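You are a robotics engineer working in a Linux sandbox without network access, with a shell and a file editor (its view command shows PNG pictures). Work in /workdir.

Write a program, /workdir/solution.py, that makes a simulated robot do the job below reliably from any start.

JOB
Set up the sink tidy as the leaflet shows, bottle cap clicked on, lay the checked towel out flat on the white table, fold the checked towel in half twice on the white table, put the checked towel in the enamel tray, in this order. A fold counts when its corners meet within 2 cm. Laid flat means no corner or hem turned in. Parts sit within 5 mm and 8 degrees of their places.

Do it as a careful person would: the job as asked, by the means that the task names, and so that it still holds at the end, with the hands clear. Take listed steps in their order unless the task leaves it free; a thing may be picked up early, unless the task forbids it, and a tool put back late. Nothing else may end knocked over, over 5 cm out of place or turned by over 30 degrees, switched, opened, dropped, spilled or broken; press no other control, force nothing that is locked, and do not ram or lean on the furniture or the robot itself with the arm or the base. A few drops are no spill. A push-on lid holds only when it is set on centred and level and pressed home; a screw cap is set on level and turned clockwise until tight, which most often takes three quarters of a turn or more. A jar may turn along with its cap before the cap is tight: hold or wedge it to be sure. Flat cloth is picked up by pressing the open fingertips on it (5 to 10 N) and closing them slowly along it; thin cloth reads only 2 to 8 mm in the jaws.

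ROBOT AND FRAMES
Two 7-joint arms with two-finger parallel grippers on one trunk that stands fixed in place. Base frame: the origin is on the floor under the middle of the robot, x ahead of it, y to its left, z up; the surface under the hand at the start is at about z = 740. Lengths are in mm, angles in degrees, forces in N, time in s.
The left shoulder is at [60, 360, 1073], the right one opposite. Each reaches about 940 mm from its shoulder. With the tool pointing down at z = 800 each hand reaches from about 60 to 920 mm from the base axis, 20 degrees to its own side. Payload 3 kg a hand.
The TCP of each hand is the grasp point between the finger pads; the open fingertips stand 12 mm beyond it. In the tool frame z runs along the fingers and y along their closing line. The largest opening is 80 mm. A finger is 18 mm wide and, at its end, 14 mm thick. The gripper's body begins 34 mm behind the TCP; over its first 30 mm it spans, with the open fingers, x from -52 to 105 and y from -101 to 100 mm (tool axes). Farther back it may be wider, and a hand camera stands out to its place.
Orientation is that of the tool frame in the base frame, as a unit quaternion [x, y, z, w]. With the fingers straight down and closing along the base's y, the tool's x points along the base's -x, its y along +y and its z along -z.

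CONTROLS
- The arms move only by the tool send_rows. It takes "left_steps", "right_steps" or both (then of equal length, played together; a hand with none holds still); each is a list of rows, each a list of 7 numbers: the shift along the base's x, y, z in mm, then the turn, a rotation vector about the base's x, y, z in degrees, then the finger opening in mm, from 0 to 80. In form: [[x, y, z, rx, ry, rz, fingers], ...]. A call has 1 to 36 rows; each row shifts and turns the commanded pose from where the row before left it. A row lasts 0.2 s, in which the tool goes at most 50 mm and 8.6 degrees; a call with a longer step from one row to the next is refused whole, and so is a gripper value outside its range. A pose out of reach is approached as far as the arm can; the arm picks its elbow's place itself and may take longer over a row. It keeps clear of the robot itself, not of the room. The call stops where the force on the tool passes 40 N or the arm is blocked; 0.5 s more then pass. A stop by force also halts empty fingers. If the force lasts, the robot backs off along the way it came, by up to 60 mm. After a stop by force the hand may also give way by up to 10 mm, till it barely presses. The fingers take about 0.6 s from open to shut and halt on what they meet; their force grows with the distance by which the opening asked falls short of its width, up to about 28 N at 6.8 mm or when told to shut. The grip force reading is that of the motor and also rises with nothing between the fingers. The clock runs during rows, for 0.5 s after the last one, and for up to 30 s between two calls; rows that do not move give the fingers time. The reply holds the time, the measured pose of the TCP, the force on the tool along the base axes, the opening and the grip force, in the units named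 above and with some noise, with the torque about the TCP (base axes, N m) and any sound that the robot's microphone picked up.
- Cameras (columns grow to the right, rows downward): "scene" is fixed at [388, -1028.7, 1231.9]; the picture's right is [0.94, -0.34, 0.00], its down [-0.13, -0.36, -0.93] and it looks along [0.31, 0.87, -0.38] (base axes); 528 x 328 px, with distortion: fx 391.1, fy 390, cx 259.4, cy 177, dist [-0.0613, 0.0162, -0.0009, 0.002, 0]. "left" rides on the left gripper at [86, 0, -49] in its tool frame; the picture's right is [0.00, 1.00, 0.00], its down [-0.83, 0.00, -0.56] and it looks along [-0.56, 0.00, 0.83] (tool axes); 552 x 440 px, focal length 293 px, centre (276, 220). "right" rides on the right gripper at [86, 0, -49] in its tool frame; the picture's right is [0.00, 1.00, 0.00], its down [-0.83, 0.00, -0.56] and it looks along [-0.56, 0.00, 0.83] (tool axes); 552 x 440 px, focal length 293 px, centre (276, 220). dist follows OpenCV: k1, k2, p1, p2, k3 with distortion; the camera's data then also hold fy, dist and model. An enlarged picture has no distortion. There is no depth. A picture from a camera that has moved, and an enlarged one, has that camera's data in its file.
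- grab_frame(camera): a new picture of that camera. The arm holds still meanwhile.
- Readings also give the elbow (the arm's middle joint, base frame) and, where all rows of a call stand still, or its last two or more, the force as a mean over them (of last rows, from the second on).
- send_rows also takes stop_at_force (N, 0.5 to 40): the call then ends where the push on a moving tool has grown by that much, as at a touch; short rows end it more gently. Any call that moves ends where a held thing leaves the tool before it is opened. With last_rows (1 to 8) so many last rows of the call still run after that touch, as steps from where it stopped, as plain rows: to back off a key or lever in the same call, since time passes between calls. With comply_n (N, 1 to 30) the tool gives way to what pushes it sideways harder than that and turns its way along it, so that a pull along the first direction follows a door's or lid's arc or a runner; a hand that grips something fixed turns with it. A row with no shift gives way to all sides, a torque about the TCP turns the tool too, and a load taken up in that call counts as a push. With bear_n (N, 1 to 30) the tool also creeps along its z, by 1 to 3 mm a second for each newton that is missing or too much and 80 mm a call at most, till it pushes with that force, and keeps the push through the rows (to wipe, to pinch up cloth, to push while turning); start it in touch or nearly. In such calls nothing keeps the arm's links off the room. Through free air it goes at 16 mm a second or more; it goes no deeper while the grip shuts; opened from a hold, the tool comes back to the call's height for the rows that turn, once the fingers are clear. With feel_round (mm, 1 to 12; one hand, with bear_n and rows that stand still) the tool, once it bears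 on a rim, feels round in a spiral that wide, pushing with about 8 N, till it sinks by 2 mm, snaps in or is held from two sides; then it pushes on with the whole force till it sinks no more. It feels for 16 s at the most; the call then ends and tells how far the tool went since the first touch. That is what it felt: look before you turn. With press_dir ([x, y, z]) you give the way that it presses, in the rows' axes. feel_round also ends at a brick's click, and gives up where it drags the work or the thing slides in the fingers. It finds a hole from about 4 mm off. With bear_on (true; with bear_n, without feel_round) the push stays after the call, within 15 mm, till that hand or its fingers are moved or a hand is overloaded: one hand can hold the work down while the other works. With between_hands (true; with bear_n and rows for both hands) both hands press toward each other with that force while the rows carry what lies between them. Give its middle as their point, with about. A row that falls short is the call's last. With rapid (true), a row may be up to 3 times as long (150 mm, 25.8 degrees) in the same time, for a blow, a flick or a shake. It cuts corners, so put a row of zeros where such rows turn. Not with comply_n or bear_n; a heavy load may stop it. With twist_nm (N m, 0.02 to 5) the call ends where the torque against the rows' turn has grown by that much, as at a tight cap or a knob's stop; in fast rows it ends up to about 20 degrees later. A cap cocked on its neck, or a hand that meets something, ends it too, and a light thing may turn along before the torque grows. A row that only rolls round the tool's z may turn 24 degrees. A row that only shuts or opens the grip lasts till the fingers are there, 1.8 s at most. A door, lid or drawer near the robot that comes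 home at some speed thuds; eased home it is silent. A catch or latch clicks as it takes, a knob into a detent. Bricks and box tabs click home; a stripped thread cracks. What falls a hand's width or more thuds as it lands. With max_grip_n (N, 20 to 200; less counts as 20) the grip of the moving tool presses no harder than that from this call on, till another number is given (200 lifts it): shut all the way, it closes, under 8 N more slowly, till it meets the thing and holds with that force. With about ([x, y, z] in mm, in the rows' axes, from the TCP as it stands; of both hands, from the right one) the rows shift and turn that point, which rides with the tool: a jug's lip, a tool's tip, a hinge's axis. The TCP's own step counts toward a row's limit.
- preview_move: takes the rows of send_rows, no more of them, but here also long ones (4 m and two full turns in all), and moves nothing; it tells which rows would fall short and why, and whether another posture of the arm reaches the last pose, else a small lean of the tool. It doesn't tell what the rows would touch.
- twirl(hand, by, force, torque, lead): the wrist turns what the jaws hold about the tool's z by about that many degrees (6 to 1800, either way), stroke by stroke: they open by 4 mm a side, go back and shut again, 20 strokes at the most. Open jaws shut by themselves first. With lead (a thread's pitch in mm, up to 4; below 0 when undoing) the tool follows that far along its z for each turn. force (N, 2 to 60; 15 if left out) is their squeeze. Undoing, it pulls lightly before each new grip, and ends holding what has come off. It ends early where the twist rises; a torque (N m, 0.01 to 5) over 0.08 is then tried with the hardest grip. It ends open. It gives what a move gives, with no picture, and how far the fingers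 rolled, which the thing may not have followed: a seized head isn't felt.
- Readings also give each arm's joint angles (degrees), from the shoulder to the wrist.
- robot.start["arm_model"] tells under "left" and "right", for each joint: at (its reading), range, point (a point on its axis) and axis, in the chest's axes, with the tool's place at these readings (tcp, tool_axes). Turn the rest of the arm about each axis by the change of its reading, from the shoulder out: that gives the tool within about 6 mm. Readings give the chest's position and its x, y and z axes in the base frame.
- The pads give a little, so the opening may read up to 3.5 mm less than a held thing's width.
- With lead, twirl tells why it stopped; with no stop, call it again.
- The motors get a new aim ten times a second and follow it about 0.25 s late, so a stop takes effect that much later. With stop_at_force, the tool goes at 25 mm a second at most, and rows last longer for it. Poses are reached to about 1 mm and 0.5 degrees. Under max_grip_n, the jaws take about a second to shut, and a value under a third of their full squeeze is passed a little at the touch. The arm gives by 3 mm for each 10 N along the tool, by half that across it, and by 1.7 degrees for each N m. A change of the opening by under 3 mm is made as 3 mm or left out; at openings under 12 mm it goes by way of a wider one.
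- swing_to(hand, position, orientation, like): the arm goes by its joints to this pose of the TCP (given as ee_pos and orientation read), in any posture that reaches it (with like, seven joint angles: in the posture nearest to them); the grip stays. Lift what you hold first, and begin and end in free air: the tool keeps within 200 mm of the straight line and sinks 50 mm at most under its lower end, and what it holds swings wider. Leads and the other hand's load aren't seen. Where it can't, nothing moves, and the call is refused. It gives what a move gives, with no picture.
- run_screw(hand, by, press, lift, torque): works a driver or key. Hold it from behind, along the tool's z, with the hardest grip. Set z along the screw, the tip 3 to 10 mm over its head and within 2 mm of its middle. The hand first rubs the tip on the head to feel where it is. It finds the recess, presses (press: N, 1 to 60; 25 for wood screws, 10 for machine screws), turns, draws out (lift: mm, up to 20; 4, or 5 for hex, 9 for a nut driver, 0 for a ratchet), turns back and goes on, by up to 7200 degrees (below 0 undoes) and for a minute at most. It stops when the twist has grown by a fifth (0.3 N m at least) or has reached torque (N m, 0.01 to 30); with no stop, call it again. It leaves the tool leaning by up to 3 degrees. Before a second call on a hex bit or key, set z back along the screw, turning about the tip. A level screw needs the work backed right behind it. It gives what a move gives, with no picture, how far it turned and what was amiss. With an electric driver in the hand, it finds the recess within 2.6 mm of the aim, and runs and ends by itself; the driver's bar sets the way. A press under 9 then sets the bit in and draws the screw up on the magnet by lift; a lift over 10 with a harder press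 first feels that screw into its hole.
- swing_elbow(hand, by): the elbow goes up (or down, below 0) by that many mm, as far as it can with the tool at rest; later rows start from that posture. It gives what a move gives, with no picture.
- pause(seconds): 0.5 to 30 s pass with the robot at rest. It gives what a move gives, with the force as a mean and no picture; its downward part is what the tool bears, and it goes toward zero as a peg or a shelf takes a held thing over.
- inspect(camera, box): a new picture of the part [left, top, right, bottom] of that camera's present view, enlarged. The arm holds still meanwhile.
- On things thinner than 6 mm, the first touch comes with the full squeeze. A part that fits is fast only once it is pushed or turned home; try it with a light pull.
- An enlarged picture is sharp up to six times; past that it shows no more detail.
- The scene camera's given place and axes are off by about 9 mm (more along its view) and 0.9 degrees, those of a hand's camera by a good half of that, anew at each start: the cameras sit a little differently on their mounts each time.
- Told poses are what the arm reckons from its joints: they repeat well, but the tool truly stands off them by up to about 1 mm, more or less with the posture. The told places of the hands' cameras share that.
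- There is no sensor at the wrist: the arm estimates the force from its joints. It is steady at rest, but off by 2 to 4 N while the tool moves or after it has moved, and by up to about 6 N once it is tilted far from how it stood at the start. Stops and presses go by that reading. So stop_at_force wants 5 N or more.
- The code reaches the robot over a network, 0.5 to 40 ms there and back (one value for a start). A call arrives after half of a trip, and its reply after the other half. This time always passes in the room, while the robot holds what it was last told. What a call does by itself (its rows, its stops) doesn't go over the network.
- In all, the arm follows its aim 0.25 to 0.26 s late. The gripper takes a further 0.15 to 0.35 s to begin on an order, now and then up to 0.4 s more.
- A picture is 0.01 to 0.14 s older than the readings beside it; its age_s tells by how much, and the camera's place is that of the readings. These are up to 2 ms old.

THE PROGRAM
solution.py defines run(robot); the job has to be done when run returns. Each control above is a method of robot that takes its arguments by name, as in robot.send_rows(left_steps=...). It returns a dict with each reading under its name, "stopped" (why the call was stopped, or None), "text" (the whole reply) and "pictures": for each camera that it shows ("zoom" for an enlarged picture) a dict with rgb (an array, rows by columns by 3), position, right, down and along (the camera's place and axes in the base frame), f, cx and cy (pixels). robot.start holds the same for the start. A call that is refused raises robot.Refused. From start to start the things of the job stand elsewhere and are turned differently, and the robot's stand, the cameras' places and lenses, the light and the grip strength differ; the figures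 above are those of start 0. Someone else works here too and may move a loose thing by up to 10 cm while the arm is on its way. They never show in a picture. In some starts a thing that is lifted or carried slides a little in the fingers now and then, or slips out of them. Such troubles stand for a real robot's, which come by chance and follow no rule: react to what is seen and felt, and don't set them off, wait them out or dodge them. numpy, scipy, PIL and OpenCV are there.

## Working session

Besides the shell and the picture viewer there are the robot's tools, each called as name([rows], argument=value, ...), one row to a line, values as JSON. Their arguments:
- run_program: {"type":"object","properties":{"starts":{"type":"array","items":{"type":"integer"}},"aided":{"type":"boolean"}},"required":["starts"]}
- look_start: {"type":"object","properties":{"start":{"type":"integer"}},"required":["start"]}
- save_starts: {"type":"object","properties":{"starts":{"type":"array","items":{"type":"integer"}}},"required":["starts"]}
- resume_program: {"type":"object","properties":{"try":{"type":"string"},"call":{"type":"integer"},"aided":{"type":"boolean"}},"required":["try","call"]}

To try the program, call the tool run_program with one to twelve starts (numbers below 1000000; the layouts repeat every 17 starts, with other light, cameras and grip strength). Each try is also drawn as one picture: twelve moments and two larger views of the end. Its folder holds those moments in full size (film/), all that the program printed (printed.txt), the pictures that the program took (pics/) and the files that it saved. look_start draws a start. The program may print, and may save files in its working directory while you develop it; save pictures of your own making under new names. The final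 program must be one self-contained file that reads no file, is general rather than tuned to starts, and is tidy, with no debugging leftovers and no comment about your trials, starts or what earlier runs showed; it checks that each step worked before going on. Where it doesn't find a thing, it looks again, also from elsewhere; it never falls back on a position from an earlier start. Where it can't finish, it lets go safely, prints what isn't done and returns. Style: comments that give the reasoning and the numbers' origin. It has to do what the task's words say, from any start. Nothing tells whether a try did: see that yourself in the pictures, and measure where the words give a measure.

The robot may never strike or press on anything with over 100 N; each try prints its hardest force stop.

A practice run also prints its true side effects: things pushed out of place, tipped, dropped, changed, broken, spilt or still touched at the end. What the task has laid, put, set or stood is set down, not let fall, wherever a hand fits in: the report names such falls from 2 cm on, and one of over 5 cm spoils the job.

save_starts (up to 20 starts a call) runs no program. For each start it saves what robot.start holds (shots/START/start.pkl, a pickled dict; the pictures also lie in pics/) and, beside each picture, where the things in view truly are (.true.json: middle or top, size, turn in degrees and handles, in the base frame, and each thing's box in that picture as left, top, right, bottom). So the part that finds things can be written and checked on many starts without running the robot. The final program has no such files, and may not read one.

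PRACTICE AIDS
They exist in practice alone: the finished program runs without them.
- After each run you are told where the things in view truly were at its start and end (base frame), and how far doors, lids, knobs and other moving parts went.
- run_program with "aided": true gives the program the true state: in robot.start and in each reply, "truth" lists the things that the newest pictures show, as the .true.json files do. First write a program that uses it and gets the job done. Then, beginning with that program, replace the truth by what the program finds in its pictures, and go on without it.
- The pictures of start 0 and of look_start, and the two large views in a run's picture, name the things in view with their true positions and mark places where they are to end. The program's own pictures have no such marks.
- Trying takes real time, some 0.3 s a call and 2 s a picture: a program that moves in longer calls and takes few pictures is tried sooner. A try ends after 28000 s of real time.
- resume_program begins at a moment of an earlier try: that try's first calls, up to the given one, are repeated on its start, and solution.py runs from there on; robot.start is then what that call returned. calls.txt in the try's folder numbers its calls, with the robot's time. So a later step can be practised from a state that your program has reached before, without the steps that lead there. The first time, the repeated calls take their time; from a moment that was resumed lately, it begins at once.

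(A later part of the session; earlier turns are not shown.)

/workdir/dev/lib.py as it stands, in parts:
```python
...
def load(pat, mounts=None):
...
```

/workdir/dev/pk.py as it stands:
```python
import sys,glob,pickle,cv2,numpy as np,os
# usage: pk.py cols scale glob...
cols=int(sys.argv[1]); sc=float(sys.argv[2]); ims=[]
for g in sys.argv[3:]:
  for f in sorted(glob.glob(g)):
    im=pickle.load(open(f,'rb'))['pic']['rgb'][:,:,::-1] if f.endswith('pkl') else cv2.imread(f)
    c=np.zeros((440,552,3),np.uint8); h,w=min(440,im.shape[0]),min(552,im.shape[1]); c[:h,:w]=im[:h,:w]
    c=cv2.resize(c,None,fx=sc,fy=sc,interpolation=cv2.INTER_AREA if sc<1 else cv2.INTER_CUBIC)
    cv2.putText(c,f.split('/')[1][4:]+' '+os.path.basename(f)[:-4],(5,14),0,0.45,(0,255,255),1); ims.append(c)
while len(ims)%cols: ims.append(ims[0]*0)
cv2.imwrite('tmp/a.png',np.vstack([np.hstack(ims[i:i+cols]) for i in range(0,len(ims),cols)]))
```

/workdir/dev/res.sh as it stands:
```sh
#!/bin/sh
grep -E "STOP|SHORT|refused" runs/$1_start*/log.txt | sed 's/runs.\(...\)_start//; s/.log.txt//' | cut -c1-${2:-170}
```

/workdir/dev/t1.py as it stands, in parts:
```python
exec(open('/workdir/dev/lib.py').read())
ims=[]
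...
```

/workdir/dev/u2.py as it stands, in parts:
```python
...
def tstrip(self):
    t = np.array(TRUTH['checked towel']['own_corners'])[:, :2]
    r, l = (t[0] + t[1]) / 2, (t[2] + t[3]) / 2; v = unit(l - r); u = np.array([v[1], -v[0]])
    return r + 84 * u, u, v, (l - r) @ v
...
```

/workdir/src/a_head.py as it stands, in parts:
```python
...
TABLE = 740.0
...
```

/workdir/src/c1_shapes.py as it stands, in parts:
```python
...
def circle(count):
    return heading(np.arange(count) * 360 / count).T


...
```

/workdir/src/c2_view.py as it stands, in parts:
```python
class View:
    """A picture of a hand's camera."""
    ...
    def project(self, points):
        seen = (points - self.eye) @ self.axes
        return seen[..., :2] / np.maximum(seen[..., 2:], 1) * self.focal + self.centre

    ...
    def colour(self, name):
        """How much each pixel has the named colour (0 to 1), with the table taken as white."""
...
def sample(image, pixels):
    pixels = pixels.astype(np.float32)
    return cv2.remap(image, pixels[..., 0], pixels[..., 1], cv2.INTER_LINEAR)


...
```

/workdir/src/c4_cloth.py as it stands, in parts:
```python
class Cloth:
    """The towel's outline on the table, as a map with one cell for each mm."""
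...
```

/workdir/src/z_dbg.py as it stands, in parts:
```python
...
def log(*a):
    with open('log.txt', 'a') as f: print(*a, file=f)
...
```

View /workdir/tmp/a.png

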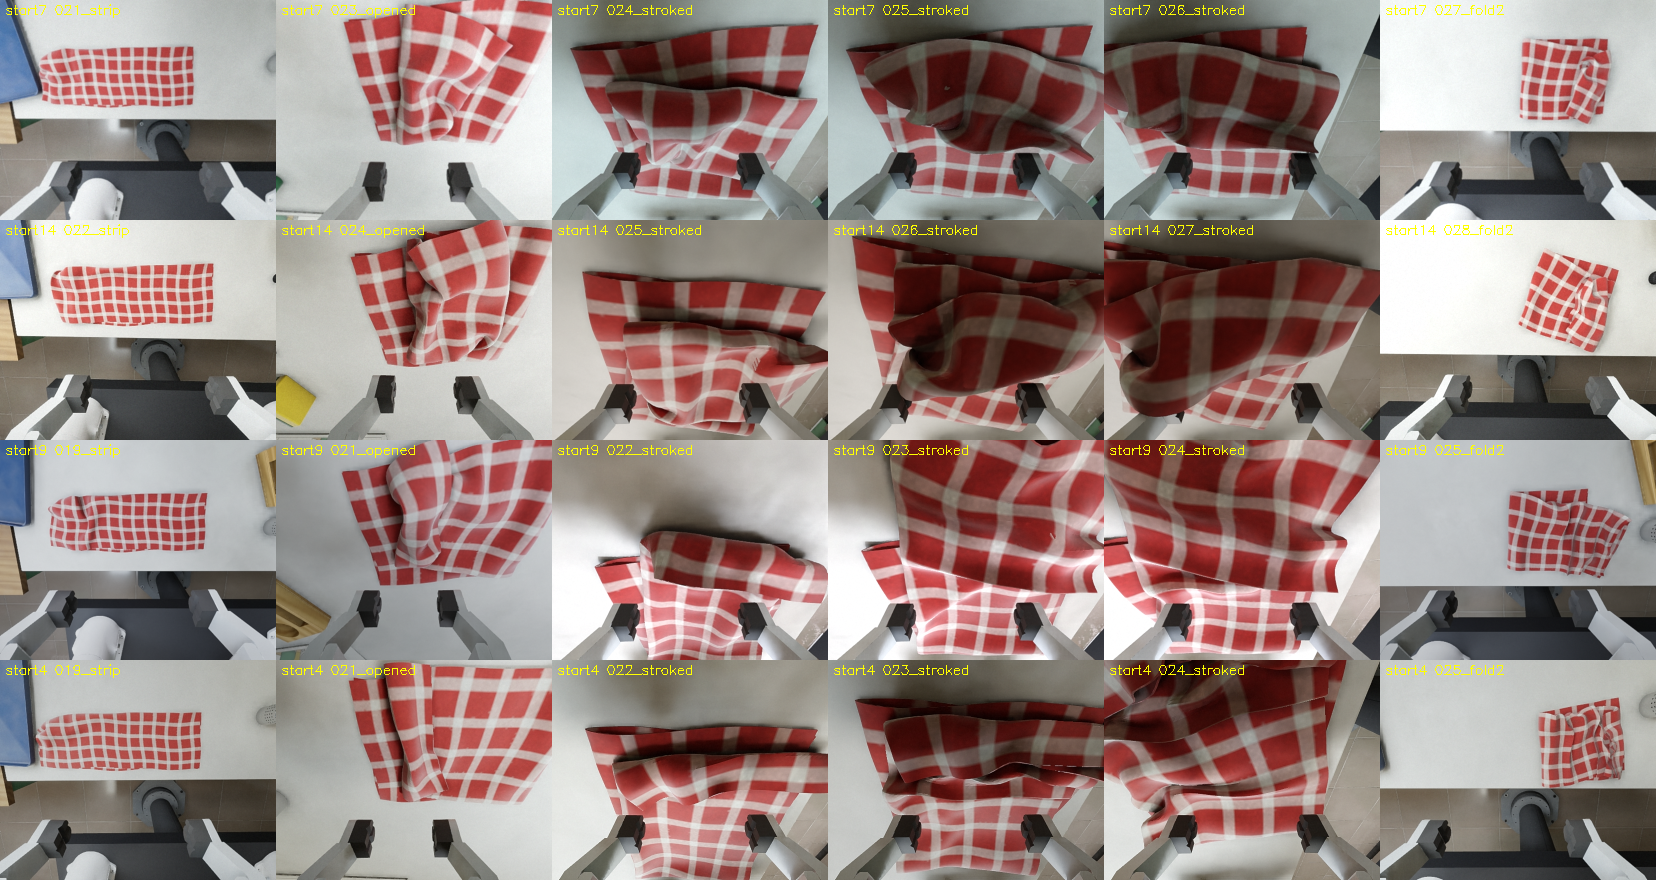

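```bash
cd /workdir && cat dev/u1.py | head -8 | cut -c1-200; for s in 1 8 10 11 13 16; do echo start $s; grep -E "towel (pleated|nearer|drawn|spread|hung|smooth|fold1)|flat\?|STOP|SHORT|stretch|held|HOVER" runs/046_start$s/log.txt | sed 's/sides.*spread/sp/' | cut -c1-140 | awk '/fold1/{print; exit} {print}'; done; python dev/pk.py 4 0.72 'runs/046_start1/*smooth.pkl' 'runs/046_start8/*smooth.pkl' 'runs/046_start10/*smooth.pkl' 'runs/046_start11/*smooth.pkl' 'runs/046_start13/*smooth.pkl' 'runs/046_start16/*smooth.pkl'
```

```text
TIDYX = [501, 646, 609, 547, 568, 578, 513, 502, 617, 607, 581, 556, 569, 422, 651, 461, 671]
V = dict(wide=50, more=-4, aside=0, low=763, gap=30, tube=(40, 60), high=812)
def orbit(room, hand, target, distance, count, tag, pitches=(0, 15, -12, 30, 42), spread=135):
    rig = room.rig
    c = [viewpoint(hand, target, distance, y, pitches, room.things) for y in middle_yaw(hand, target) + np.arange(-spread, spread + 1, 15)]
    c = [p for p in c if p is not None]
    idx = np.unique(np.linspace(0, len(c) - 1, count).round().astype(int))
    if abs(c[-1][3] - rig.aim[hand][3]) < abs(c[0][3] - rig.aim[hand][3]): idx = idx[::-1]
start 1
   STOP stopped in row 4 (left hand): the force on the tool passed its limit at 40 N (the readings [[674.0, 420.0, 768.0, 12.0, 0.0, -0.0]]
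  [37] towel pleated [[506, 11, 741], [832, 25, 741], [812, 240, 743], [484, 232, 741]] 780.0 0.39 sp 405 w 80.0 80.0
  [60] towel nearer [[456, -3, 741], [782, 37, 741], [729, 258, 747], [403, 212, 741]] 781.0 0.46 sp 417 w 80.0 79.6
  [61] towel nearer [[456, -3, 741], [782, 37, 741], [729, 258, 747], [403, 212, 741]] 781.0 0.46 sp 417 w 80.0 79.6
  [81] towel drawn [[456, -3, 741], [782, 36, 741], [713, 347, 741], [403, 207, 741]] 781.0 0.53 sp 434 w 80.0 79.6
  [82] towel drawn [[456, -3, 741], [782, 36, 741], [713, 347, 741], [403, 207, 741]] 781.0 0.53 sp 434 w 80.0 79.6
   held [0.0, 1.9]
   held [0.0, 1.9]
   held [1.7, 1.9]
   stretch 234 [1.0, 1.1, 0.6, 3.8]
  [148] towel spread [[471, 66, 742], [785, 51, 741], [742, 468, 753], [512, 499, 745]] 779.0 0.79 sp 525 w 80.0 80.0
  [171] towel hung [[386, 83, 688], [699, 47, 741], [641, 457, 754], [428, 513, 741]] 782.0 0.81 sp 539 w 80.0 80.0
  [172] towel hung [[386, 83, 688], [699, 47, 741], [641, 457, 754], [428, 513, 741]] 782.0 0.81 sp 539 w 80.0 80.0
  [198] towel smooth [[441, 92, 741], [792, 45, 741], [746, 473, 749], [506, 512, 745]] 777.0 0.85 sp 548 w 80.0 80.0
   flat? [350.0, 487.0, 281.0, 452.0] 75 154592
   held [3.4, 2.3]
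  [235] towel fold1 [[451, 53, 744], [451, 31, 741], [452, 527, 795], [492, 484, 755]] 795.0 0.5 sp 499 w 79.4 80.0
start 8
  [39] towel pleated [[465, 13, 741], [785, -46, 741], [815, 166, 743], [493, 235, 741]] 779.0 0.39 sp 405 w 79.7 80.0
  [60] towel nearer [[464, 12, 741], [784, -45, 741], [799, 182, 741], [486, 252, 741]] 781.0 0.42 sp 421 w 79.7 79.9
  [78] towel drawn [[464, 12, 741], [784, -45, 741], [785, 276, 741], [474, 256, 741]] 781.0 0.5 sp 432 w 79.3 79.9
   held [2.5, 2.6]
   stretch 252 [1.2, 0.3, 0.6, 0.9, 0.6, 1.1, 5.8]
  [122] towel spread [[472, 41, 741], [786, 56, 741], [775, 564, 741], [468, 555, 741]] 773.0 0.91 sp 604 w 79.7 79.6
  [144] towel hung [[393, 41, 688], [701, 51, 741], [696, 562, 741], [395, 555, 686]] 746.0 0.89 sp 605 w 80.0 80.0
  [170] towel smooth [[436, 45, 741], [792, 47, 741], [792, 563, 741], [440, 558, 741]] 745.0 1.0 sp 629 w 80.0 79.6
   flat? [350.0, 511.0, 345.0, 487.0] 90 177857
   held [2.5, 2.5]
  [204] towel fold1 [[452, 41, 743], [448, 47, 741], [453, 564, 741], [449, 557, 742]] 756.0 0.52 sp 523 w 80.0 79.7
start 10
  [40] towel pleated [[527, -92, 741], [852, -75, 741], [831, 138, 742], [501, 128, 741]] 780.0 0.4 sp 405 w 80.0 80.0
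  [65] towel nearer [[497, -116, 741], [819, -67, 741], [764, 149, 743], [436, 113, 739]] 781.0 0.46 sp 423 w 80.0 79.4
  [68] towel nearer [[497, -116, 741], [819, -67, 741], [764, 149, 743], [436, 113, 739]] 781.0 0.46 sp 423 w 80.0 79.4
  [88] towel drawn [[497, -116, 741], [820, -70, 741], [742, 239, 741], [434, 107, 734]] 781.0 0.54 sp 431 w 79.7 79.4
  [89] towel drawn [[497, -116, 741], [820, -70, 741], [742, 239, 741], [434, 107, 734]] 781.0 0.54 sp 431 w 79.7 79.4
   held [0.0, 2.6]
   held [1.9, 2.6]
   stretch 240 [-0.4, -0.1, 0.2, 0.1, 3.0]
  [146] towel spread [[523, -42, 741], [869, -12, 741], [864, 451, 756], [521, 475, 741]] 762.0 0.92 sp 600 w 79.4 80.0
  [168] towel hung [[446, -40, 688], [752, -35, 741], [749, 479, 741], [447, 472, 687]] 746.0 0.89 sp 603 w 79.7 79.7
  [193] towel smooth [[487, -44, 741], [842, -39, 741], [839, 477, 741], [485, 470, 741]] 744.0 1.0 sp 629 w 80.0 80.0
   flat? [349.0, 512.0, 347.0, 489.0] 93 178857
   held [2.6, 2.2]
  [229] towel fold1 [[503, -50, 743], [499, -45, 741], [504, 472, 741], [500, 467, 742]] 756.0 0.52 sp 522 w 80.0 80.0
start 11
  [40] towel pleated [[480, -111, 741], [805, -85, 741], [780, 127, 742], [449, 109, 741]] 779.0 0.4 sp 405 w 79.4 80.2
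  [63] towel nearer [[459, -117, 742], [786, -81, 741], [754, 124, 745], [436, 107, 741]] 781.0 0.42 sp 397 w 79.4 80.2
  [82] towel drawn [[459, -117, 742], [786, -81, 741], [738, 215, 741], [429, 104, 741]] 781.0 0.51 sp 434 w 80.2 80.2
   held [1.9, 1.9]
   stretch 246 [-0.5, 0.8, -0.2, 0.5, 1.6, 5.2]
  [126] towel spread [[419, -74, 741], [728, -53, 741], [738, 434, 744], [416, 440, 741]] 769.0 0.96 sp 600 w 79.8 79.8
  [149] towel hung [[344, -76, 688], [633, -56, 741], [651, 438, 744], [348, 436, 689]] 747.0 0.9 sp 601 w 80.2 80.2
  [175] towel smooth [[405, -91, 741], [742, -58, 741], [739, 442, 746], [387, 422, 741]] 746.0 1.0 sp 629 w 79.8 79.8
   flat? [332.0, 518.0, 349.0, 510.0] 96 180414
   held [2.7, 2.7]
  [210] towel fold1 [[406, -77, 760], [413, -62, 751], [399, 442, 741], [397, 437, 742]] 760.0 0.52 sp 519 w 80.2 79.4
start 13
  [43] towel pleated [[353, 10, 741], [668, -71, 741], [711, 141, 742], [395, 227, 741]] 780.0 0.39 sp 404 w 80.1 80.1
  [62] towel drawn [[353, 10, 741], [668, -71, 741], [701, 233, 742], [390, 224, 741]] 779.0 0.46 sp 413 w 80.1 80.1
   held [0.0, 2.6]
   held [2.6, 2.6]
   stretch 246 [0.4, 0.1, 0.8, 1.9, 2.6, 8.0]
  [120] towel spread [[327, 61, 741], [647, 53, 741], [574, 551, 741], [361, 570, 741]] 769.0 0.85 sp 591 w 79.8 80.1
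  [121] towel spread [[327, 61, 741], [647, 53, 741], [574, 551, 741], [361, 570, 741]] 769.0 0.85 sp 591 w 79.8 80.1
  [143] towel hung [[253, 65, 689], [552, 43, 741], [588, 553, 741], [239, 574, 734]] 747.0 0.95 sp 616 w 80.1 79.8
  [145] towel hung [[253, 65, 689], [552, 43, 741], [588, 553, 741], [239, 574, 734]] 747.0 0.95 sp 616 w 80.1 79.8
  [146] towel hung [[253, 65, 689], [552, 43, 741], [588, 553, 741], [239, 574, 734]] 747.0 0.95 sp 616 w 80.1 79.8
  [171] towel smooth [[292, 43, 741], [645, 42, 741], [651, 558, 741], [297, 554, 741]] 745.0 1.0 sp 628 w 80.1 80.1
  [172] towel smooth [[292, 43, 741], [645, 42, 741], [651, 558, 741], [297, 554, 741]] 745.0 1.0 sp 628 w 80.1 80.1
  [174] towel smooth [[292, 43, 741], [645, 42, 741], [651, 558, 741], [297, 554, 741]] 745.0 1.0 sp 628 w 80.1 80.1
   flat? [318.0, 511.0, 345.0, 481.0] 94 174915
   held [2.3, 2.6]
  [209] towel fold1 [[369, 28, 741], [399, 22, 741], [385, 539, 741], [383, 544, 743]] 759.0 0.52 sp 522 w 80.1 79.6
start 16
  [43] towel pleated [[394, -72, 741], [709, 12, 741], [646, 216, 741], [323, 137, 741]] 778.0 0.44 sp 406 w 79.9 79.9
  [62] towel drawn [[395, -71, 741], [709, 12, 741], [608, 303, 741], [319, 128, 741]] 779.0 0.53 sp 430 w 79.7 79.9
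  [63] towel drawn [[395, -71, 741], [709, 12, 741], [608, 303, 741], [319, 128, 741]] 779.0 0.53 sp 430 w 79.7 79.9
   held [2.6, 2.2]
   stretch 222 [2.4, 7.8]
  [104] towel spread [[368, 40, 741], [715, 66, 741], [681, 517, 741], [348, 551, 741]] 762.0 0.98 sp 608 w 79.9 79.7
  [127] towel hung [[292, 37, 704], [613, 59, 741], [590, 557, 753], [296, 550, 685]] 755.0 0.91 sp 601 w 79.9 79.7
  [154] towel smooth [[334, 46, 741], [687, 51, 741], [688, 563, 748], [335, 560, 741]] 750.0 1.0 sp 627 w 79.9 79.9
   flat? [351.0, 512.0, 349.0, 489.0] 93 179611
   held [2.4, 2.4]
  [191] towel fold1 [[388, 18, 742], [387, 29, 741], [395, 542, 741], [373, 528, 741]] 758.0 0.51 sp 524 w 79.9 79.4
```

View /workdir/tmp/a.png

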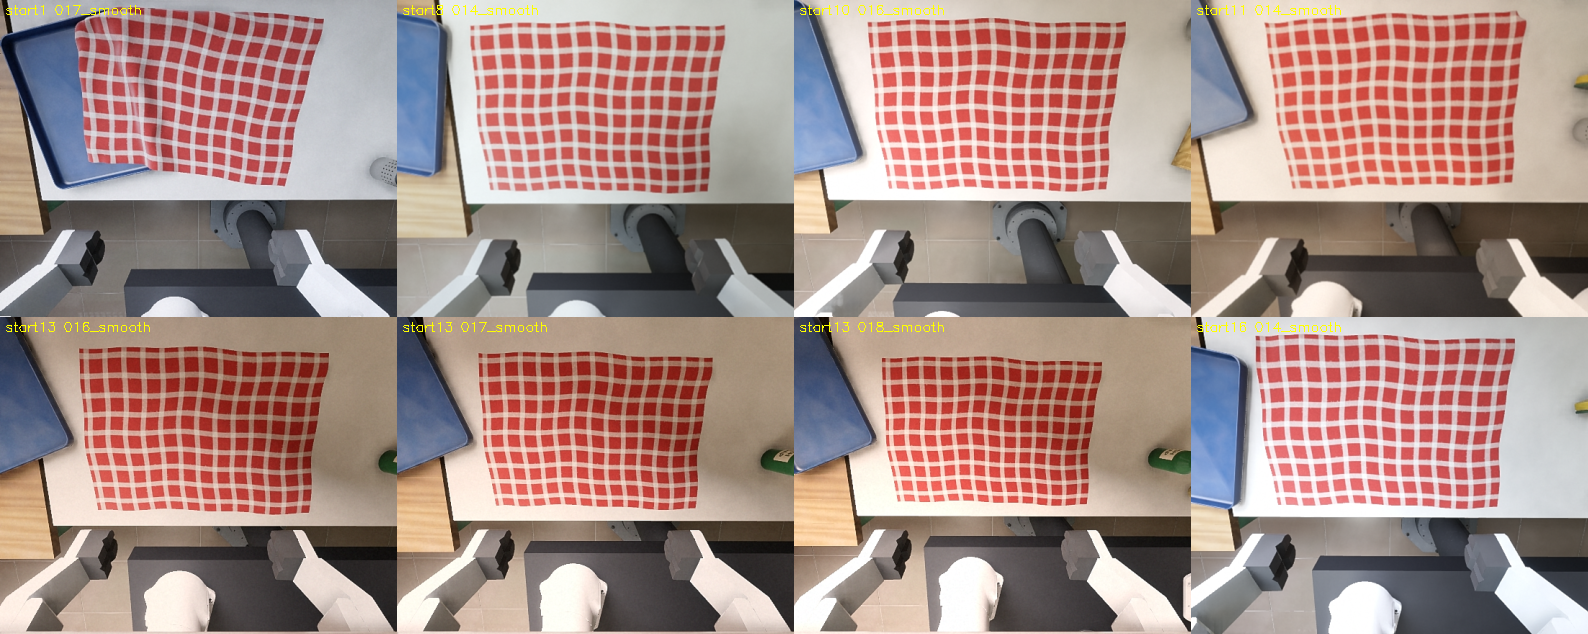

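```bash
cd /workdir && cat src/c4_cloth.py src/c2_view.py src/b_rig.py
```

```text
class Cloth:
    """The towel's outline on the table, as a map with one cell for each mm."""
    ORIGIN, SHAPE = np.array([150, -450]), (900, 1250)

    def __init__(self, view, height=2):
        cells = np.dstack([*(np.indices(self.SHAPE) + self.ORIGIN[:, None, None]), np.full(self.SHAPE, TABLE + height)])
        pixels = view.project(cells)
        self.seen = sample(view.free, pixels) > 0.99
        red = ((sample(view.colour('red'), pixels) > 0.5) & self.seen).astype(np.uint8)
        red = cv2.morphologyEx(red, cv2.MORPH_OPEN, np.ones((3, 3), np.uint8))
        # The pale stripes between the red checks are 12 mm wide.
        whole = cv2.morphologyEx(red, cv2.MORPH_CLOSE, cv2.getStructuringElement(cv2.MORPH_ELLIPSE, (31, 31)))
        outlines = cv2.findContours(whole, cv2.RETR_EXTERNAL, cv2.CHAIN_APPROX_NONE)[0]
        self.mask = np.zeros(self.SHAPE, np.uint8)
        self.area = 0
        if outlines:
            outline = max(outlines, key=cv2.contourArea)
            cv2.fillPoly(self.mask, [outline], 1)
            self.area = int(self.mask.sum())
            self.outline = (outline[:, 0, ::-1] + self.ORIGIN).astype(float)
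            self.middle = np.array(ndimage.center_of_mass(self.mask)) + self.ORIGIN
            count, _, stats, centres = cv2.connectedComponentsWithStats(red & self.mask)
            self.checks = count - 1
            self.squares = centres[(stats[:, 4] > 640) & (stats[:, 4] < 1050), ::-1] + self.ORIGIN
            self.whole = self.seen[cv2.dilate(self.mask, np.ones((7, 7), np.uint8)) > 0].all()
            self.turn = wrap(-cv2.minAreaRect(outline)[2], 0, 90)
            self.ahead, self.left = heading(self.turn), heading(self.turn + 90)
            self.size = np.ptp(self.outline @ np.c_[self.ahead, self.left], axis=0)

    def corner(self, ahead, left):
        """The corner on the far (1) or near (-1), and the left (1) or right (-1) side."""
        return self.outline[np.argmax(self.outline @ (ahead * self.ahead + left * self.left))]

    def side_from(self, corner, roughly):
        """The direction of the side that runs from a corner roughly that way."""
        away = self.outline - corner
        ring = away[np.abs(np.linalg.norm(away, axis=1) - 65) < 2]
        return unit(ring[np.argmax(ring @ roughly)]) if len(ring) else roughly

    def covers(self, points):
        cells = np.clip(np.round(points - self.ORIGIN).astype(int), 0, np.subtract(self.SHAPE, 1))
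        return self.mask[cells[..., 0], cells[..., 1]] > 0

    def edge(self, near, outward):
        """How far the cloth reaches beyond a point near its edge (below 0: it ends before the point)."""
        steps = np.arange(-70, 70)
        on = self.covers(near + np.outer(steps, outward))
        return steps[on][-1] if on.any() else steps[0]

    def spot_along(self, near, outward, opening, inset=10):
        """Where fingers that close along the edge stand with both tips on the cloth."""
        along = np.array([-outward[1], outward[0]])
        reach = min(self.edge(near + side * (opening / 2 + 2) * along, outward) for side in (-1, 0, 1))
        return near + (reach - inset) * outward


PITCH = 40.0


def weave(cloth, seed):
    """Numbers the whole checks by (row, column), going from neighbour to neighbour from the one nearest to seed."""
    squares = cloth.squares
    found = {(0, 0): np.linalg.norm(squares - seed, axis=1).argmin()}
    queue = [(0, 0)]
    for row, column in queue:
        for step in ((1, 0), (-1, 0), (0, 1), (0, -1)):
            guess = squares[found[row, column]] + PITCH * (step[0] * cloth.ahead + step[1] * cloth.left)
            miss = np.linalg.norm(squares - guess, axis=1)
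            cell = row + step[0], column + step[1]
            if miss.min() < 11 and cell not in found and miss.argmin() not in found.values():
                found[cell] = miss.argmin()
                queue.append(cell)
    cells = np.array(list(found)) - np.min(list(found), axis=0)
    net = np.full((*cells.max(axis=0) + 1, 2), np.nan)
    net[cells[:, 0], cells[:, 1]] = squares[list(found.values())]
    return net
class View:
    """A picture of a hand's camera."""

    def __init__(self, picture, opening, mount):
        self.rgb = picture['rgb'].astype(np.float32)
        self.focal, self.centre = picture['f'], np.array([picture['cx'], picture['cy']]) - 0.5
        self.told_eye = np.array(picture['position'], float)
        self.told_axes = np.array([picture['right'], picture['down'], picture['along']], float).T
        self.tone = np.log(cv2.GaussianBlur(self.rgb, (0, 0), 0.7) + 40)
        self.colours = {}
        self.correct(mount)
        self.free = self.outside_fingers(opening)

    def correct(self, mount):
        """The mount is the camera's true shift (mm) and turn (degrees) from its told place, in its own axes."""
        self.eye = self.told_eye + self.told_axes @ mount[:3]
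        self.axes = self.told_axes @ Rotation.from_rotvec(mount[3:], degrees=True).as_matrix()

    def project(self, points):
        seen = (points - self.eye) @ self.axes
        return seen[..., :2] / np.maximum(seen[..., 2:], 1) * self.focal + self.centre

    def rays(self, pixels):
        return np.c_[(pixels - self.centre) / self.focal, np.ones(len(pixels))] @ self.axes.T

    def outside_fingers(self, opening):
        free = np.ones(self.rgb.shape[:2], np.float32)
        free[:3] = free[-3:] = free[:, :3] = free[:, -3:] = 0
        for side in (-1, 1):
            finger = np.vstack([grid([-11, 11], side * (opening / 2 + np.array([-1.5, 17])), [13, -12]),
                                grid([-14, 14], side * (opening / 2 + np.array([6, 42])), [-36])])
            hull = self.project(((finger - CAMERA_AT) @ CAMERA_AXES) @ self.told_axes.T + self.told_eye)
            cv2.fillConvexPoly(free, cv2.convexHull(hull.astype(np.int32)), 0)
        return free

    def shows(self, points, things):
        """Which points are in the picture, and hidden neither by the fingers nor by the things."""
        shown = sample(self.free, self.project(points)[None])[0] > 0.99
        toward = self.eye - points
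        toward /= np.linalg.norm(toward, axis=1, keepdims=True)
        sight = points[:, None] + toward[:, None] * np.arange(7, 150, 5)[:, None]
        for name, (place, margin) in things.items():
            shown &= distance_to(name, place, sight).min(axis=1) > margin
        return shown

    def colour(self, name):
        """How much each pixel has the named colour (0 to 1), with the table taken as white."""
        if name not in self.colours:
            smooth = cv2.GaussianBlur(self.rgb, (0, 0), 0.6)
            bright = smooth.sum(axis=2)
            white = np.median(smooth[bright >= np.percentile(bright, 70)], axis=0)
            red, green, blue = np.moveaxis(smooth / white, -1, 0)
            total = red + green + blue + 0.08
            excess = {'red': np.minimum(red - green - 0.13 * total, red - green - 2 * (green - blue)) / total * 8,
                      'blue': ((blue - red) / total - 0.04) * 20}[name]
            self.colours[name] = np.clip(excess + 0.5, 0, 1).astype(np.float32)
        return self.colours[name]

    def contrast(self, pixels, normals):
        """How sharply the colour changes across the normals, at the pixels."""
        return np.linalg.norm(sample(self.tone, pixels + 0.6 * normals) - sample(self.tone, pixels - 0.6 * normals),
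                              axis=-1)


def sample(image, pixels):
    pixels = pixels.astype(np.float32)
    return cv2.remap(image, pixels[..., 0], pixels[..., 1], cv2.INTER_LINEAR)


def match_edges(view, name, place, others, span):
    """Pairs the thing's edge points with the picture's edges. A wide span looks for one shift of the whole
    outline, a narrow one searches across each edge. Gives rows of (own point, pixel, normal, contrast)."""
    edges = edges_of(name, to_own(place, view.eye))
    points = to_base(place, edges[:, :3])
    shown = view.shows(points, {**{other: (at, 2.0) for other, at in others.items()}, name: (place, -0.8)})
    if shown.sum() < 8:
        return np.empty((0, 8))
    edges, points = edges[shown], points[shown]
    pixels = view.project(points)
    along = view.project(points + edges[:, 3:] @ axes_of(place).T) - pixels
    along /= np.linalg.norm(along, axis=1, keepdims=True) + 1e-9
    normals = along[:, ::-1] * [1, -1]
    if span > 6:
        shifts = grid(*[np.arange(-span, span + 1)] * 2, [0])[:, :2]
        score = np.sqrt(view.contrast(pixels[:, None] + shifts, normals[:, None])).mean(axis=0)
        return np.c_[edges[:, :3], pixels + shifts[score.argmax()], normals, np.ones(len(pixels))]
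    offsets = np.arange(-span - 0.5, span + 0.6, 0.5)
    across = pixels[:, None] + offsets[:, None] * normals[:, None]
    contrast = sum(view.contrast(across + k * along[:, None], normals[:, None]) for k in (-1.2, 0, 1.2)) / 3
    before, at, after = contrast[:, :-2], contrast[:, 1:-1], contrast[:, 2:]
    peaks = np.where((at > before) & (at >= after), at * np.exp(-(offsets[1:-1] / span) ** 2), 0)
    best = np.arange(len(peaks)), peaks.argmax(axis=1)
    fine = 0.25 * (before - after)[best] / np.minimum((before - 2 * at + after)[best], -1e-6)
    found = pixels + (offsets[1:-1][best[1]] + np.clip(fine, -0.3, 0.3))[:, None] * normals
    return np.c_[edges[:, :3], found, normals, np.where(peaks[best] > 0, at[best], 0)]


def fit(name, place, views, others, free, spans=(9, 4, 2.5, 2), mount=None):
    """Fits the free components of a thing's place to the edges in the views, and the camera's mount if one
    is given (it is changed in place). Gives the place and the share of the outline that was met."""
    place, free = place.copy(), list(free)
    for span in spans:
        matches = [match_edges(view, name, place, others, span) for view in views]
        weights = np.minimum(np.concatenate(matches)[:, 7] / 0.25, 1)
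        if len(weights) < 15:
            return place, 0.0
        first = place[free]

        def misses(values):
            place[free] = values[:len(free)]
            if mount is not None:
                mount[:] = values[len(free):]
                for view in views:
                    view.correct(mount)
            return np.concatenate([((view.project(to_base(place, m[:, :3])) - m[:, 3:5]) * m[:, 5:7]).sum(axis=1)
                                   for view, m in zip(views, matches)])

        def cost(values):
            miss = misses(values)
            # The small terms hold what the pictures leave open; mounts are off by about 3 mm and 0.3 degrees.
            return np.r_[weights * miss / (1 + (miss / (0.25 * span)) ** 2) ** 0.25,
                         (values[:len(free)] - first) * 0.02,
                         values[len(free):] / np.repeat([3, 0.3], 3) if mount is not None else []]

        miss = misses(least_squares(cost, np.r_[first, mount if mount is not None else []], max_nfev=15).x)
    return place, float(np.mean((np.abs(miss) < 1.3) & (weights > 0.25)))
class Rig:
    """The robot, with the newest readings and the pose each hand was last told."""

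    def __init__(self, robot):
        self.robot = robot
        self.state = dict(robot.start)
        self.aim = {hand: self.measured(hand) for hand in HANDS}
        self.grip = {hand: min(80.0, self.width(hand)) for hand in HANDS}

    def call(self, name, **arguments):
        reply = getattr(self.robot, name)(**arguments)
        self.state.update(reply)
        return reply

    def measured(self, hand):
        at = np.array(self.state[hand + '_ee_pos'], float)
        turn = Rotation.from_quat(self.state[hand + '_orientation']) * FINGERS_DOWN.inv()
        yaw, pitch, roll = turn.as_euler('ZYX', degrees=True)
        return pose(at, at[2], wrap(yaw, middle_yaw(hand, at)), pitch, roll)

    def force(self, hand):
        return np.array(self.state[hand + '_wrist_force'], float)

    def width(self, hand):
        return self.state[hand + '_grip_width']

    def rows(self, legs):
        """Rows along straight legs; a leg is a dict of goals by hand, with its step in mm a row."""
        hands = [hand for hand in HANDS if any(hand in leg for leg in legs)]
        at = {hand: self.aim[hand] for hand in hands}
        rows = {hand: [] for hand in hands}
        for leg in legs:
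            way = {hand: leg.get(hand, at[hand]) - at[hand] for hand in hands}
            count = max(max(np.linalg.norm(w[:3]) / leg.get('step', 45), np.abs(w[3:]).sum() / 8.2, 1)
                        for w in way.values())
            count = int(np.ceil(count))
            for hand in hands:
                for _ in range(count):
                    goal = at[hand] + way[hand] / count
                    turn = (attitude(goal) * attitude(at[hand]).inv()).as_rotvec(degrees=True)
                    rows[hand].append([float(v) for v in (*(goal - at[hand])[:3], *turn, self.grip[hand])])
                    at[hand] = goal
        for hand in hands:  # the arm follows late, and is to be at rest when the call returns
            rows[hand].append([0.0] * 6 + [self.grip[hand]])
        return rows, at

    def move(self, *legs, **options):
        """Runs the legs; returns why the motion ended early, or None."""
        rows, goals = self.rows(legs)
        stopped = None
        for first in range(0, len(next(iter(rows.values()))), 36):
            steps = {hand + '_steps': rows[hand][first:first + 36] for hand in rows}
            reply = self.call('send_rows', **steps, **options)
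            stopped = reply['stopped'] or ('short' if 'short by' in reply['text'] else None)
            if stopped == 'short': log('   SHORT', np.round(list(goals.values())).tolist(), [l[:10] + l[62:150] for l in reply['text'].split('\n') if 'short' in l])  #D
            elif stopped and 'as was asked' not in stopped: log('   STOP', stopped[:90], np.round([self.measured(h) for h in goals]).tolist())  #D
            if stopped:
                break
        misses = {hand: np.linalg.norm(self.measured(hand)[:3] - goal[:3]) for hand, goal in goals.items()}
        if stopped == 'short' and max(misses.values()) < 10:
            stopped = None
        for hand, goal in goals.items():
            self.aim[hand] = goal if misses[hand] < 6 and not stopped else self.measured(hand)
        return stopped

    def go(self, hand, goal, step=45, **options):
        return self.move({hand: goal, 'step': step}, **options)

    def shifted(self, hands, by, step=45):
        return {**{hand: self.aim[hand] + np.r_[by, 0, 0, 0] for hand in hands}, 'step': step}

    def shift(self, hands, by, step=45, **options):
        return self.move(self.shifted(hands, by, step), **options)

    def swing(self, hand, goal):
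        """Goes by the joints, to the posture with the elbow on top; tells whether there was a way."""
        try:
            self.call('swing_to', hand=hand, position=goal[:3].tolist(), like=upright_joints(hand, goal).tolist(),
                      orientation=attitude(goal).as_quat().tolist())
        except self.robot.Refused:
            log('   swing refused', hand, np.round(goal).tolist())  #D
            return False
        self.aim[hand] = goal if np.linalg.norm(self.measured(hand)[:3] - goal[:3]) < 6 else self.measured(hand)
        return True

    def unwind(self, hand):
        """Long runs of rows let the elbow drift sideways, toward the joints' stops; this sets it upright."""
        drift = np.array(self.state[hand + '_joint angles']) - upright_joints(hand, self.aim[hand])
        if np.abs(drift[[0, 2]]).max() > 22:
            self.swing(hand, self.aim[hand])

    def jaws(self, hands, opening, **options):
        self.grip.update({hand: float(opening) for hand in hands})
        steps = {hand + '_steps': [[0.0] * 6 + [float(opening)]] for hand in hands}
        return self.call('send_rows', **steps, **options)['stopped']

    def jaws_one_sided(self, hand, opening, still, pace):
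        """Works the jaws by pace mm a row while the hand follows, so that the finger on the side still stays where
        it is. The gripper answers about a row later than the arm, so one of them is given a row's start."""
        first = self.grip[hand]
        count = int(np.ceil(abs(opening - first) / pace))
        shares = np.clip(np.arange(count + 4) / count, 0, 1)
        later = np.r_[0, shares[:-1]]
        moves, widths = (shares, later) if opening < first else (later, shares)
        way = (first - opening) / 2 * still
        steps = [[*map(float, share * way), 0.0, 0.0, 0.0, 0.0, float(first + width * (opening - first))]
                 for share, width in zip(np.diff(moves), widths[1:])]
        self.call('send_rows', **{hand + '_steps': steps}, max_grip_n=200)
        self.aim[hand] = self.aim[hand] + np.r_[way, 0, 0, 0, 0]
        self.grip[hand] = float(opening)


def middle_yaw(hand, xy):
    """The yaw at the middle of the last joint's range (-209 to 119 degrees)."""
    return bearing(xy[:2] - SHOULDER[hand]) + (45 if hand == 'right' else -45)


def wrist_of(hand, at):
    """The wrist from the shoulder. By the arm model it lies 210 mm behind the TCP and 88 mm to the near side."""
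    axis = attitude(at).apply([0, 0, 1])
    arm = at[:3] - 210 * axis - np.r_[SHOULDER[hand], SHOULDER_HEIGHT]
    return arm - 88 * unit(arm - (arm @ axis) * axis)


def upright_joints(hand, at):
    """Roughly the joint angles for a pose with the elbow on top; the links are 327 and 393 mm long."""
    wrist = wrist_of(hand, at)
    span = np.clip(np.linalg.norm(wrist), 220, 715)
    shoulder = (np.degrees(np.arccos(wrist[2] / np.linalg.norm(wrist)))
                - np.degrees(np.arccos((327 ** 2 + span ** 2 - 393 ** 2) / (2 * 327 * span))) - 14.6)
    elbow = 26.8 + np.degrees(np.arccos((span ** 2 - 327 ** 2 - 393 ** 2) / (2 * 327 * 393)))
    lean = at[4] * np.cos(np.radians(at[3] - bearing(wrist)))
    mirror = 1 if hand == 'right' else -1
    return np.array([mirror * bearing(wrist), shoulder, 0, elbow, 0, 180 - shoulder - elbow + lean,
                     mirror * (bearing(wrist) - at[3])])
```

```bash
cd /workdir && cat dev/lib.py | head -40; cat > dev/cl.py <<'E'
import sys, glob, pickle, re
exec(open('dev/lib.py').read())
def mount_of(f):
    t = open(f.rsplit('/',1)[0] + '/log.txt').read()
    m = re.search(r'mount \[(.*?)\]', t); return np.array(m.group(1).split(), float)
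tiles = []
for g in sys.argv[1:]:
    for f in sorted(glob.glob(g))[:1]:
        d = pickle.load(open(f, 'rb')); v = View(d['pic'], 80, mount_of(f)); c = Cloth(v)
        t = [t for t in d['truth'] if t['name'] == 'checked towel'][0]; own = np.array(t['own_corners'])
        cells = np.dstack([*(np.indices(c.SHAPE) + c.ORIGIN[:, None, None]), np.full(c.SHAPE, TABLE + 2)])
        im = sample(v.rgb, v.project(cells)).astype(np.uint8); red = sample(v.colour('red'), v.project(cells))
        row = []
        for p in own:
            i, j = (p[:2] - c.ORIGIN).astype(int); w = 55
            cut = lambda a: cv2.resize(np.ascontiguousarray(a[i-w:i+w, j-w:j+w][::-1, ::-1]), None, fx=1.8, fy=1.8, interpolation=cv2.INTER_NEAREST)
            a = cut(im); m = cut(c.mask); cv2.drawContours(a, cv2.findContours(m, cv2.RETR_EXTERNAL, cv2.CHAIN_APPROX_NONE)[0], -1, (0, 0, 255), 1); cv2.circle(a, (a.shape[1]//2, a.shape[0]//2), 2, (0, 255, 0), -1)
            row += [a, np.dstack([(cut(red) * 255).astype(np.uint8)] * 3)]
        tiles.append(np.hstack(row))
cv2.imwrite('tmp/a.png', np.vstack(tiles)[..., ::-1])
E
python dev/cl.py 'runs/046_start8/*smooth.pkl' 'runs/046_start10/*smooth.pkl' 'runs/046_start11/*smooth.pkl' 'runs/046_start13/*smooth.pkl' 'runs/046_start16/*smooth.pkl'
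```

```text
import glob,pickle,os,sys,time
for f in ['a_head']+[os.path.basename(g)[:-3] for g in sorted(glob.glob('/workdir/src/c*.py'))]:
    exec(compile(open(f'/workdir/src/{f}.py').read(),f,'exec'))
np.set_printoptions(precision=2,suppress=True,linewidth=170)
NAMES = {'tidy': 'sink tidy', 'sponge': 'dish sponge', 'cup': 'brush cup', 'brush': 'pot brush', 'bottle': 'soap bottle', 'cap': 'bottle cap', 'tray': 'enamel tray', 'leaflet': 'sink tidy leaflet'}
def load(pat, mounts=None):
    out=[]
    for f in sorted(glob.glob(pat)):
        d=pickle.load(open(f,'rb')); s=d['state']
        h=min(HANDS,key=lambda h:np.linalg.norm(np.subtract(s[h+'_ee_pos'],d['pic']['position'])))
        v=View(d['pic'],s[h+'_grip_width'],mounts[h] if mounts else np.zeros(6)); v.hand=h; v.file=f; v.state=s; v.T={}; v.truth={t['name']:t for t in d['truth'] or []}
        for k,n in NAMES.items():
            t=v.truth.get(n)
            if t:
                p=np.array([*t['centre'][:2],t['foot_top_z'][0],t['yaw'],0,0],float)
                if k=='leaflet': p[:2]-=96*heading(p[3]+90)
                v.T[k]=p
        out.append(v)
    return out
def draw(v,name,place,others={},zoom=3,size=130):
    e=edges_of(name,to_own(place,v.eye)); P=to_base(place,e[:,:3]); sh=v.shows(P,{**{o:(a,2.0) for o,a in others.items()},name:(place,-0.8)})
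    p=v.project(P); c=(p.min(0)+p.max(0))/2-size/2
    M=np.array([[zoom,0,-c[0]*zoom],[0,zoom,-c[1]*zoom]])
    im=cv2.warpAffine(np.ascontiguousarray((v.rgb*(0.6+0.4*v.free[...,None]))[:,:,::-1]).astype(np.uint8),M,(int(size*zoom),)*2,flags=cv2.INTER_CUBIC)
    for q,s in zip((p-c)*zoom,sh):
        if s: cv2.circle(im,tuple(np.round(q).astype(int)),1,(255,0,255),-1)
    return im
def show(ims,cols):
    ims=list(ims)
    while len(ims)%cols: ims.append(ims[0]*0)
    cv2.imwrite('/workdir/tmp/a.png',np.vstack([np.hstack(ims[i:i+cols]) for i in range(0,len(ims),cols)]))
def mounts_of(run):
    f=run+'/mounts.npy'
    if os.path.exists(f): return dict(zip(HANDS,np.load(f)))
    M={}
    for h,n in (('left','tray'),('right','tidy')):
        V=load(f'{run}/*_{n}_orbit.pkl'); M[h]=np.zeros(6)
        if not V: continue
        T={}; [T.update(v.T) for v in V]
        t0=time.process_time()
```

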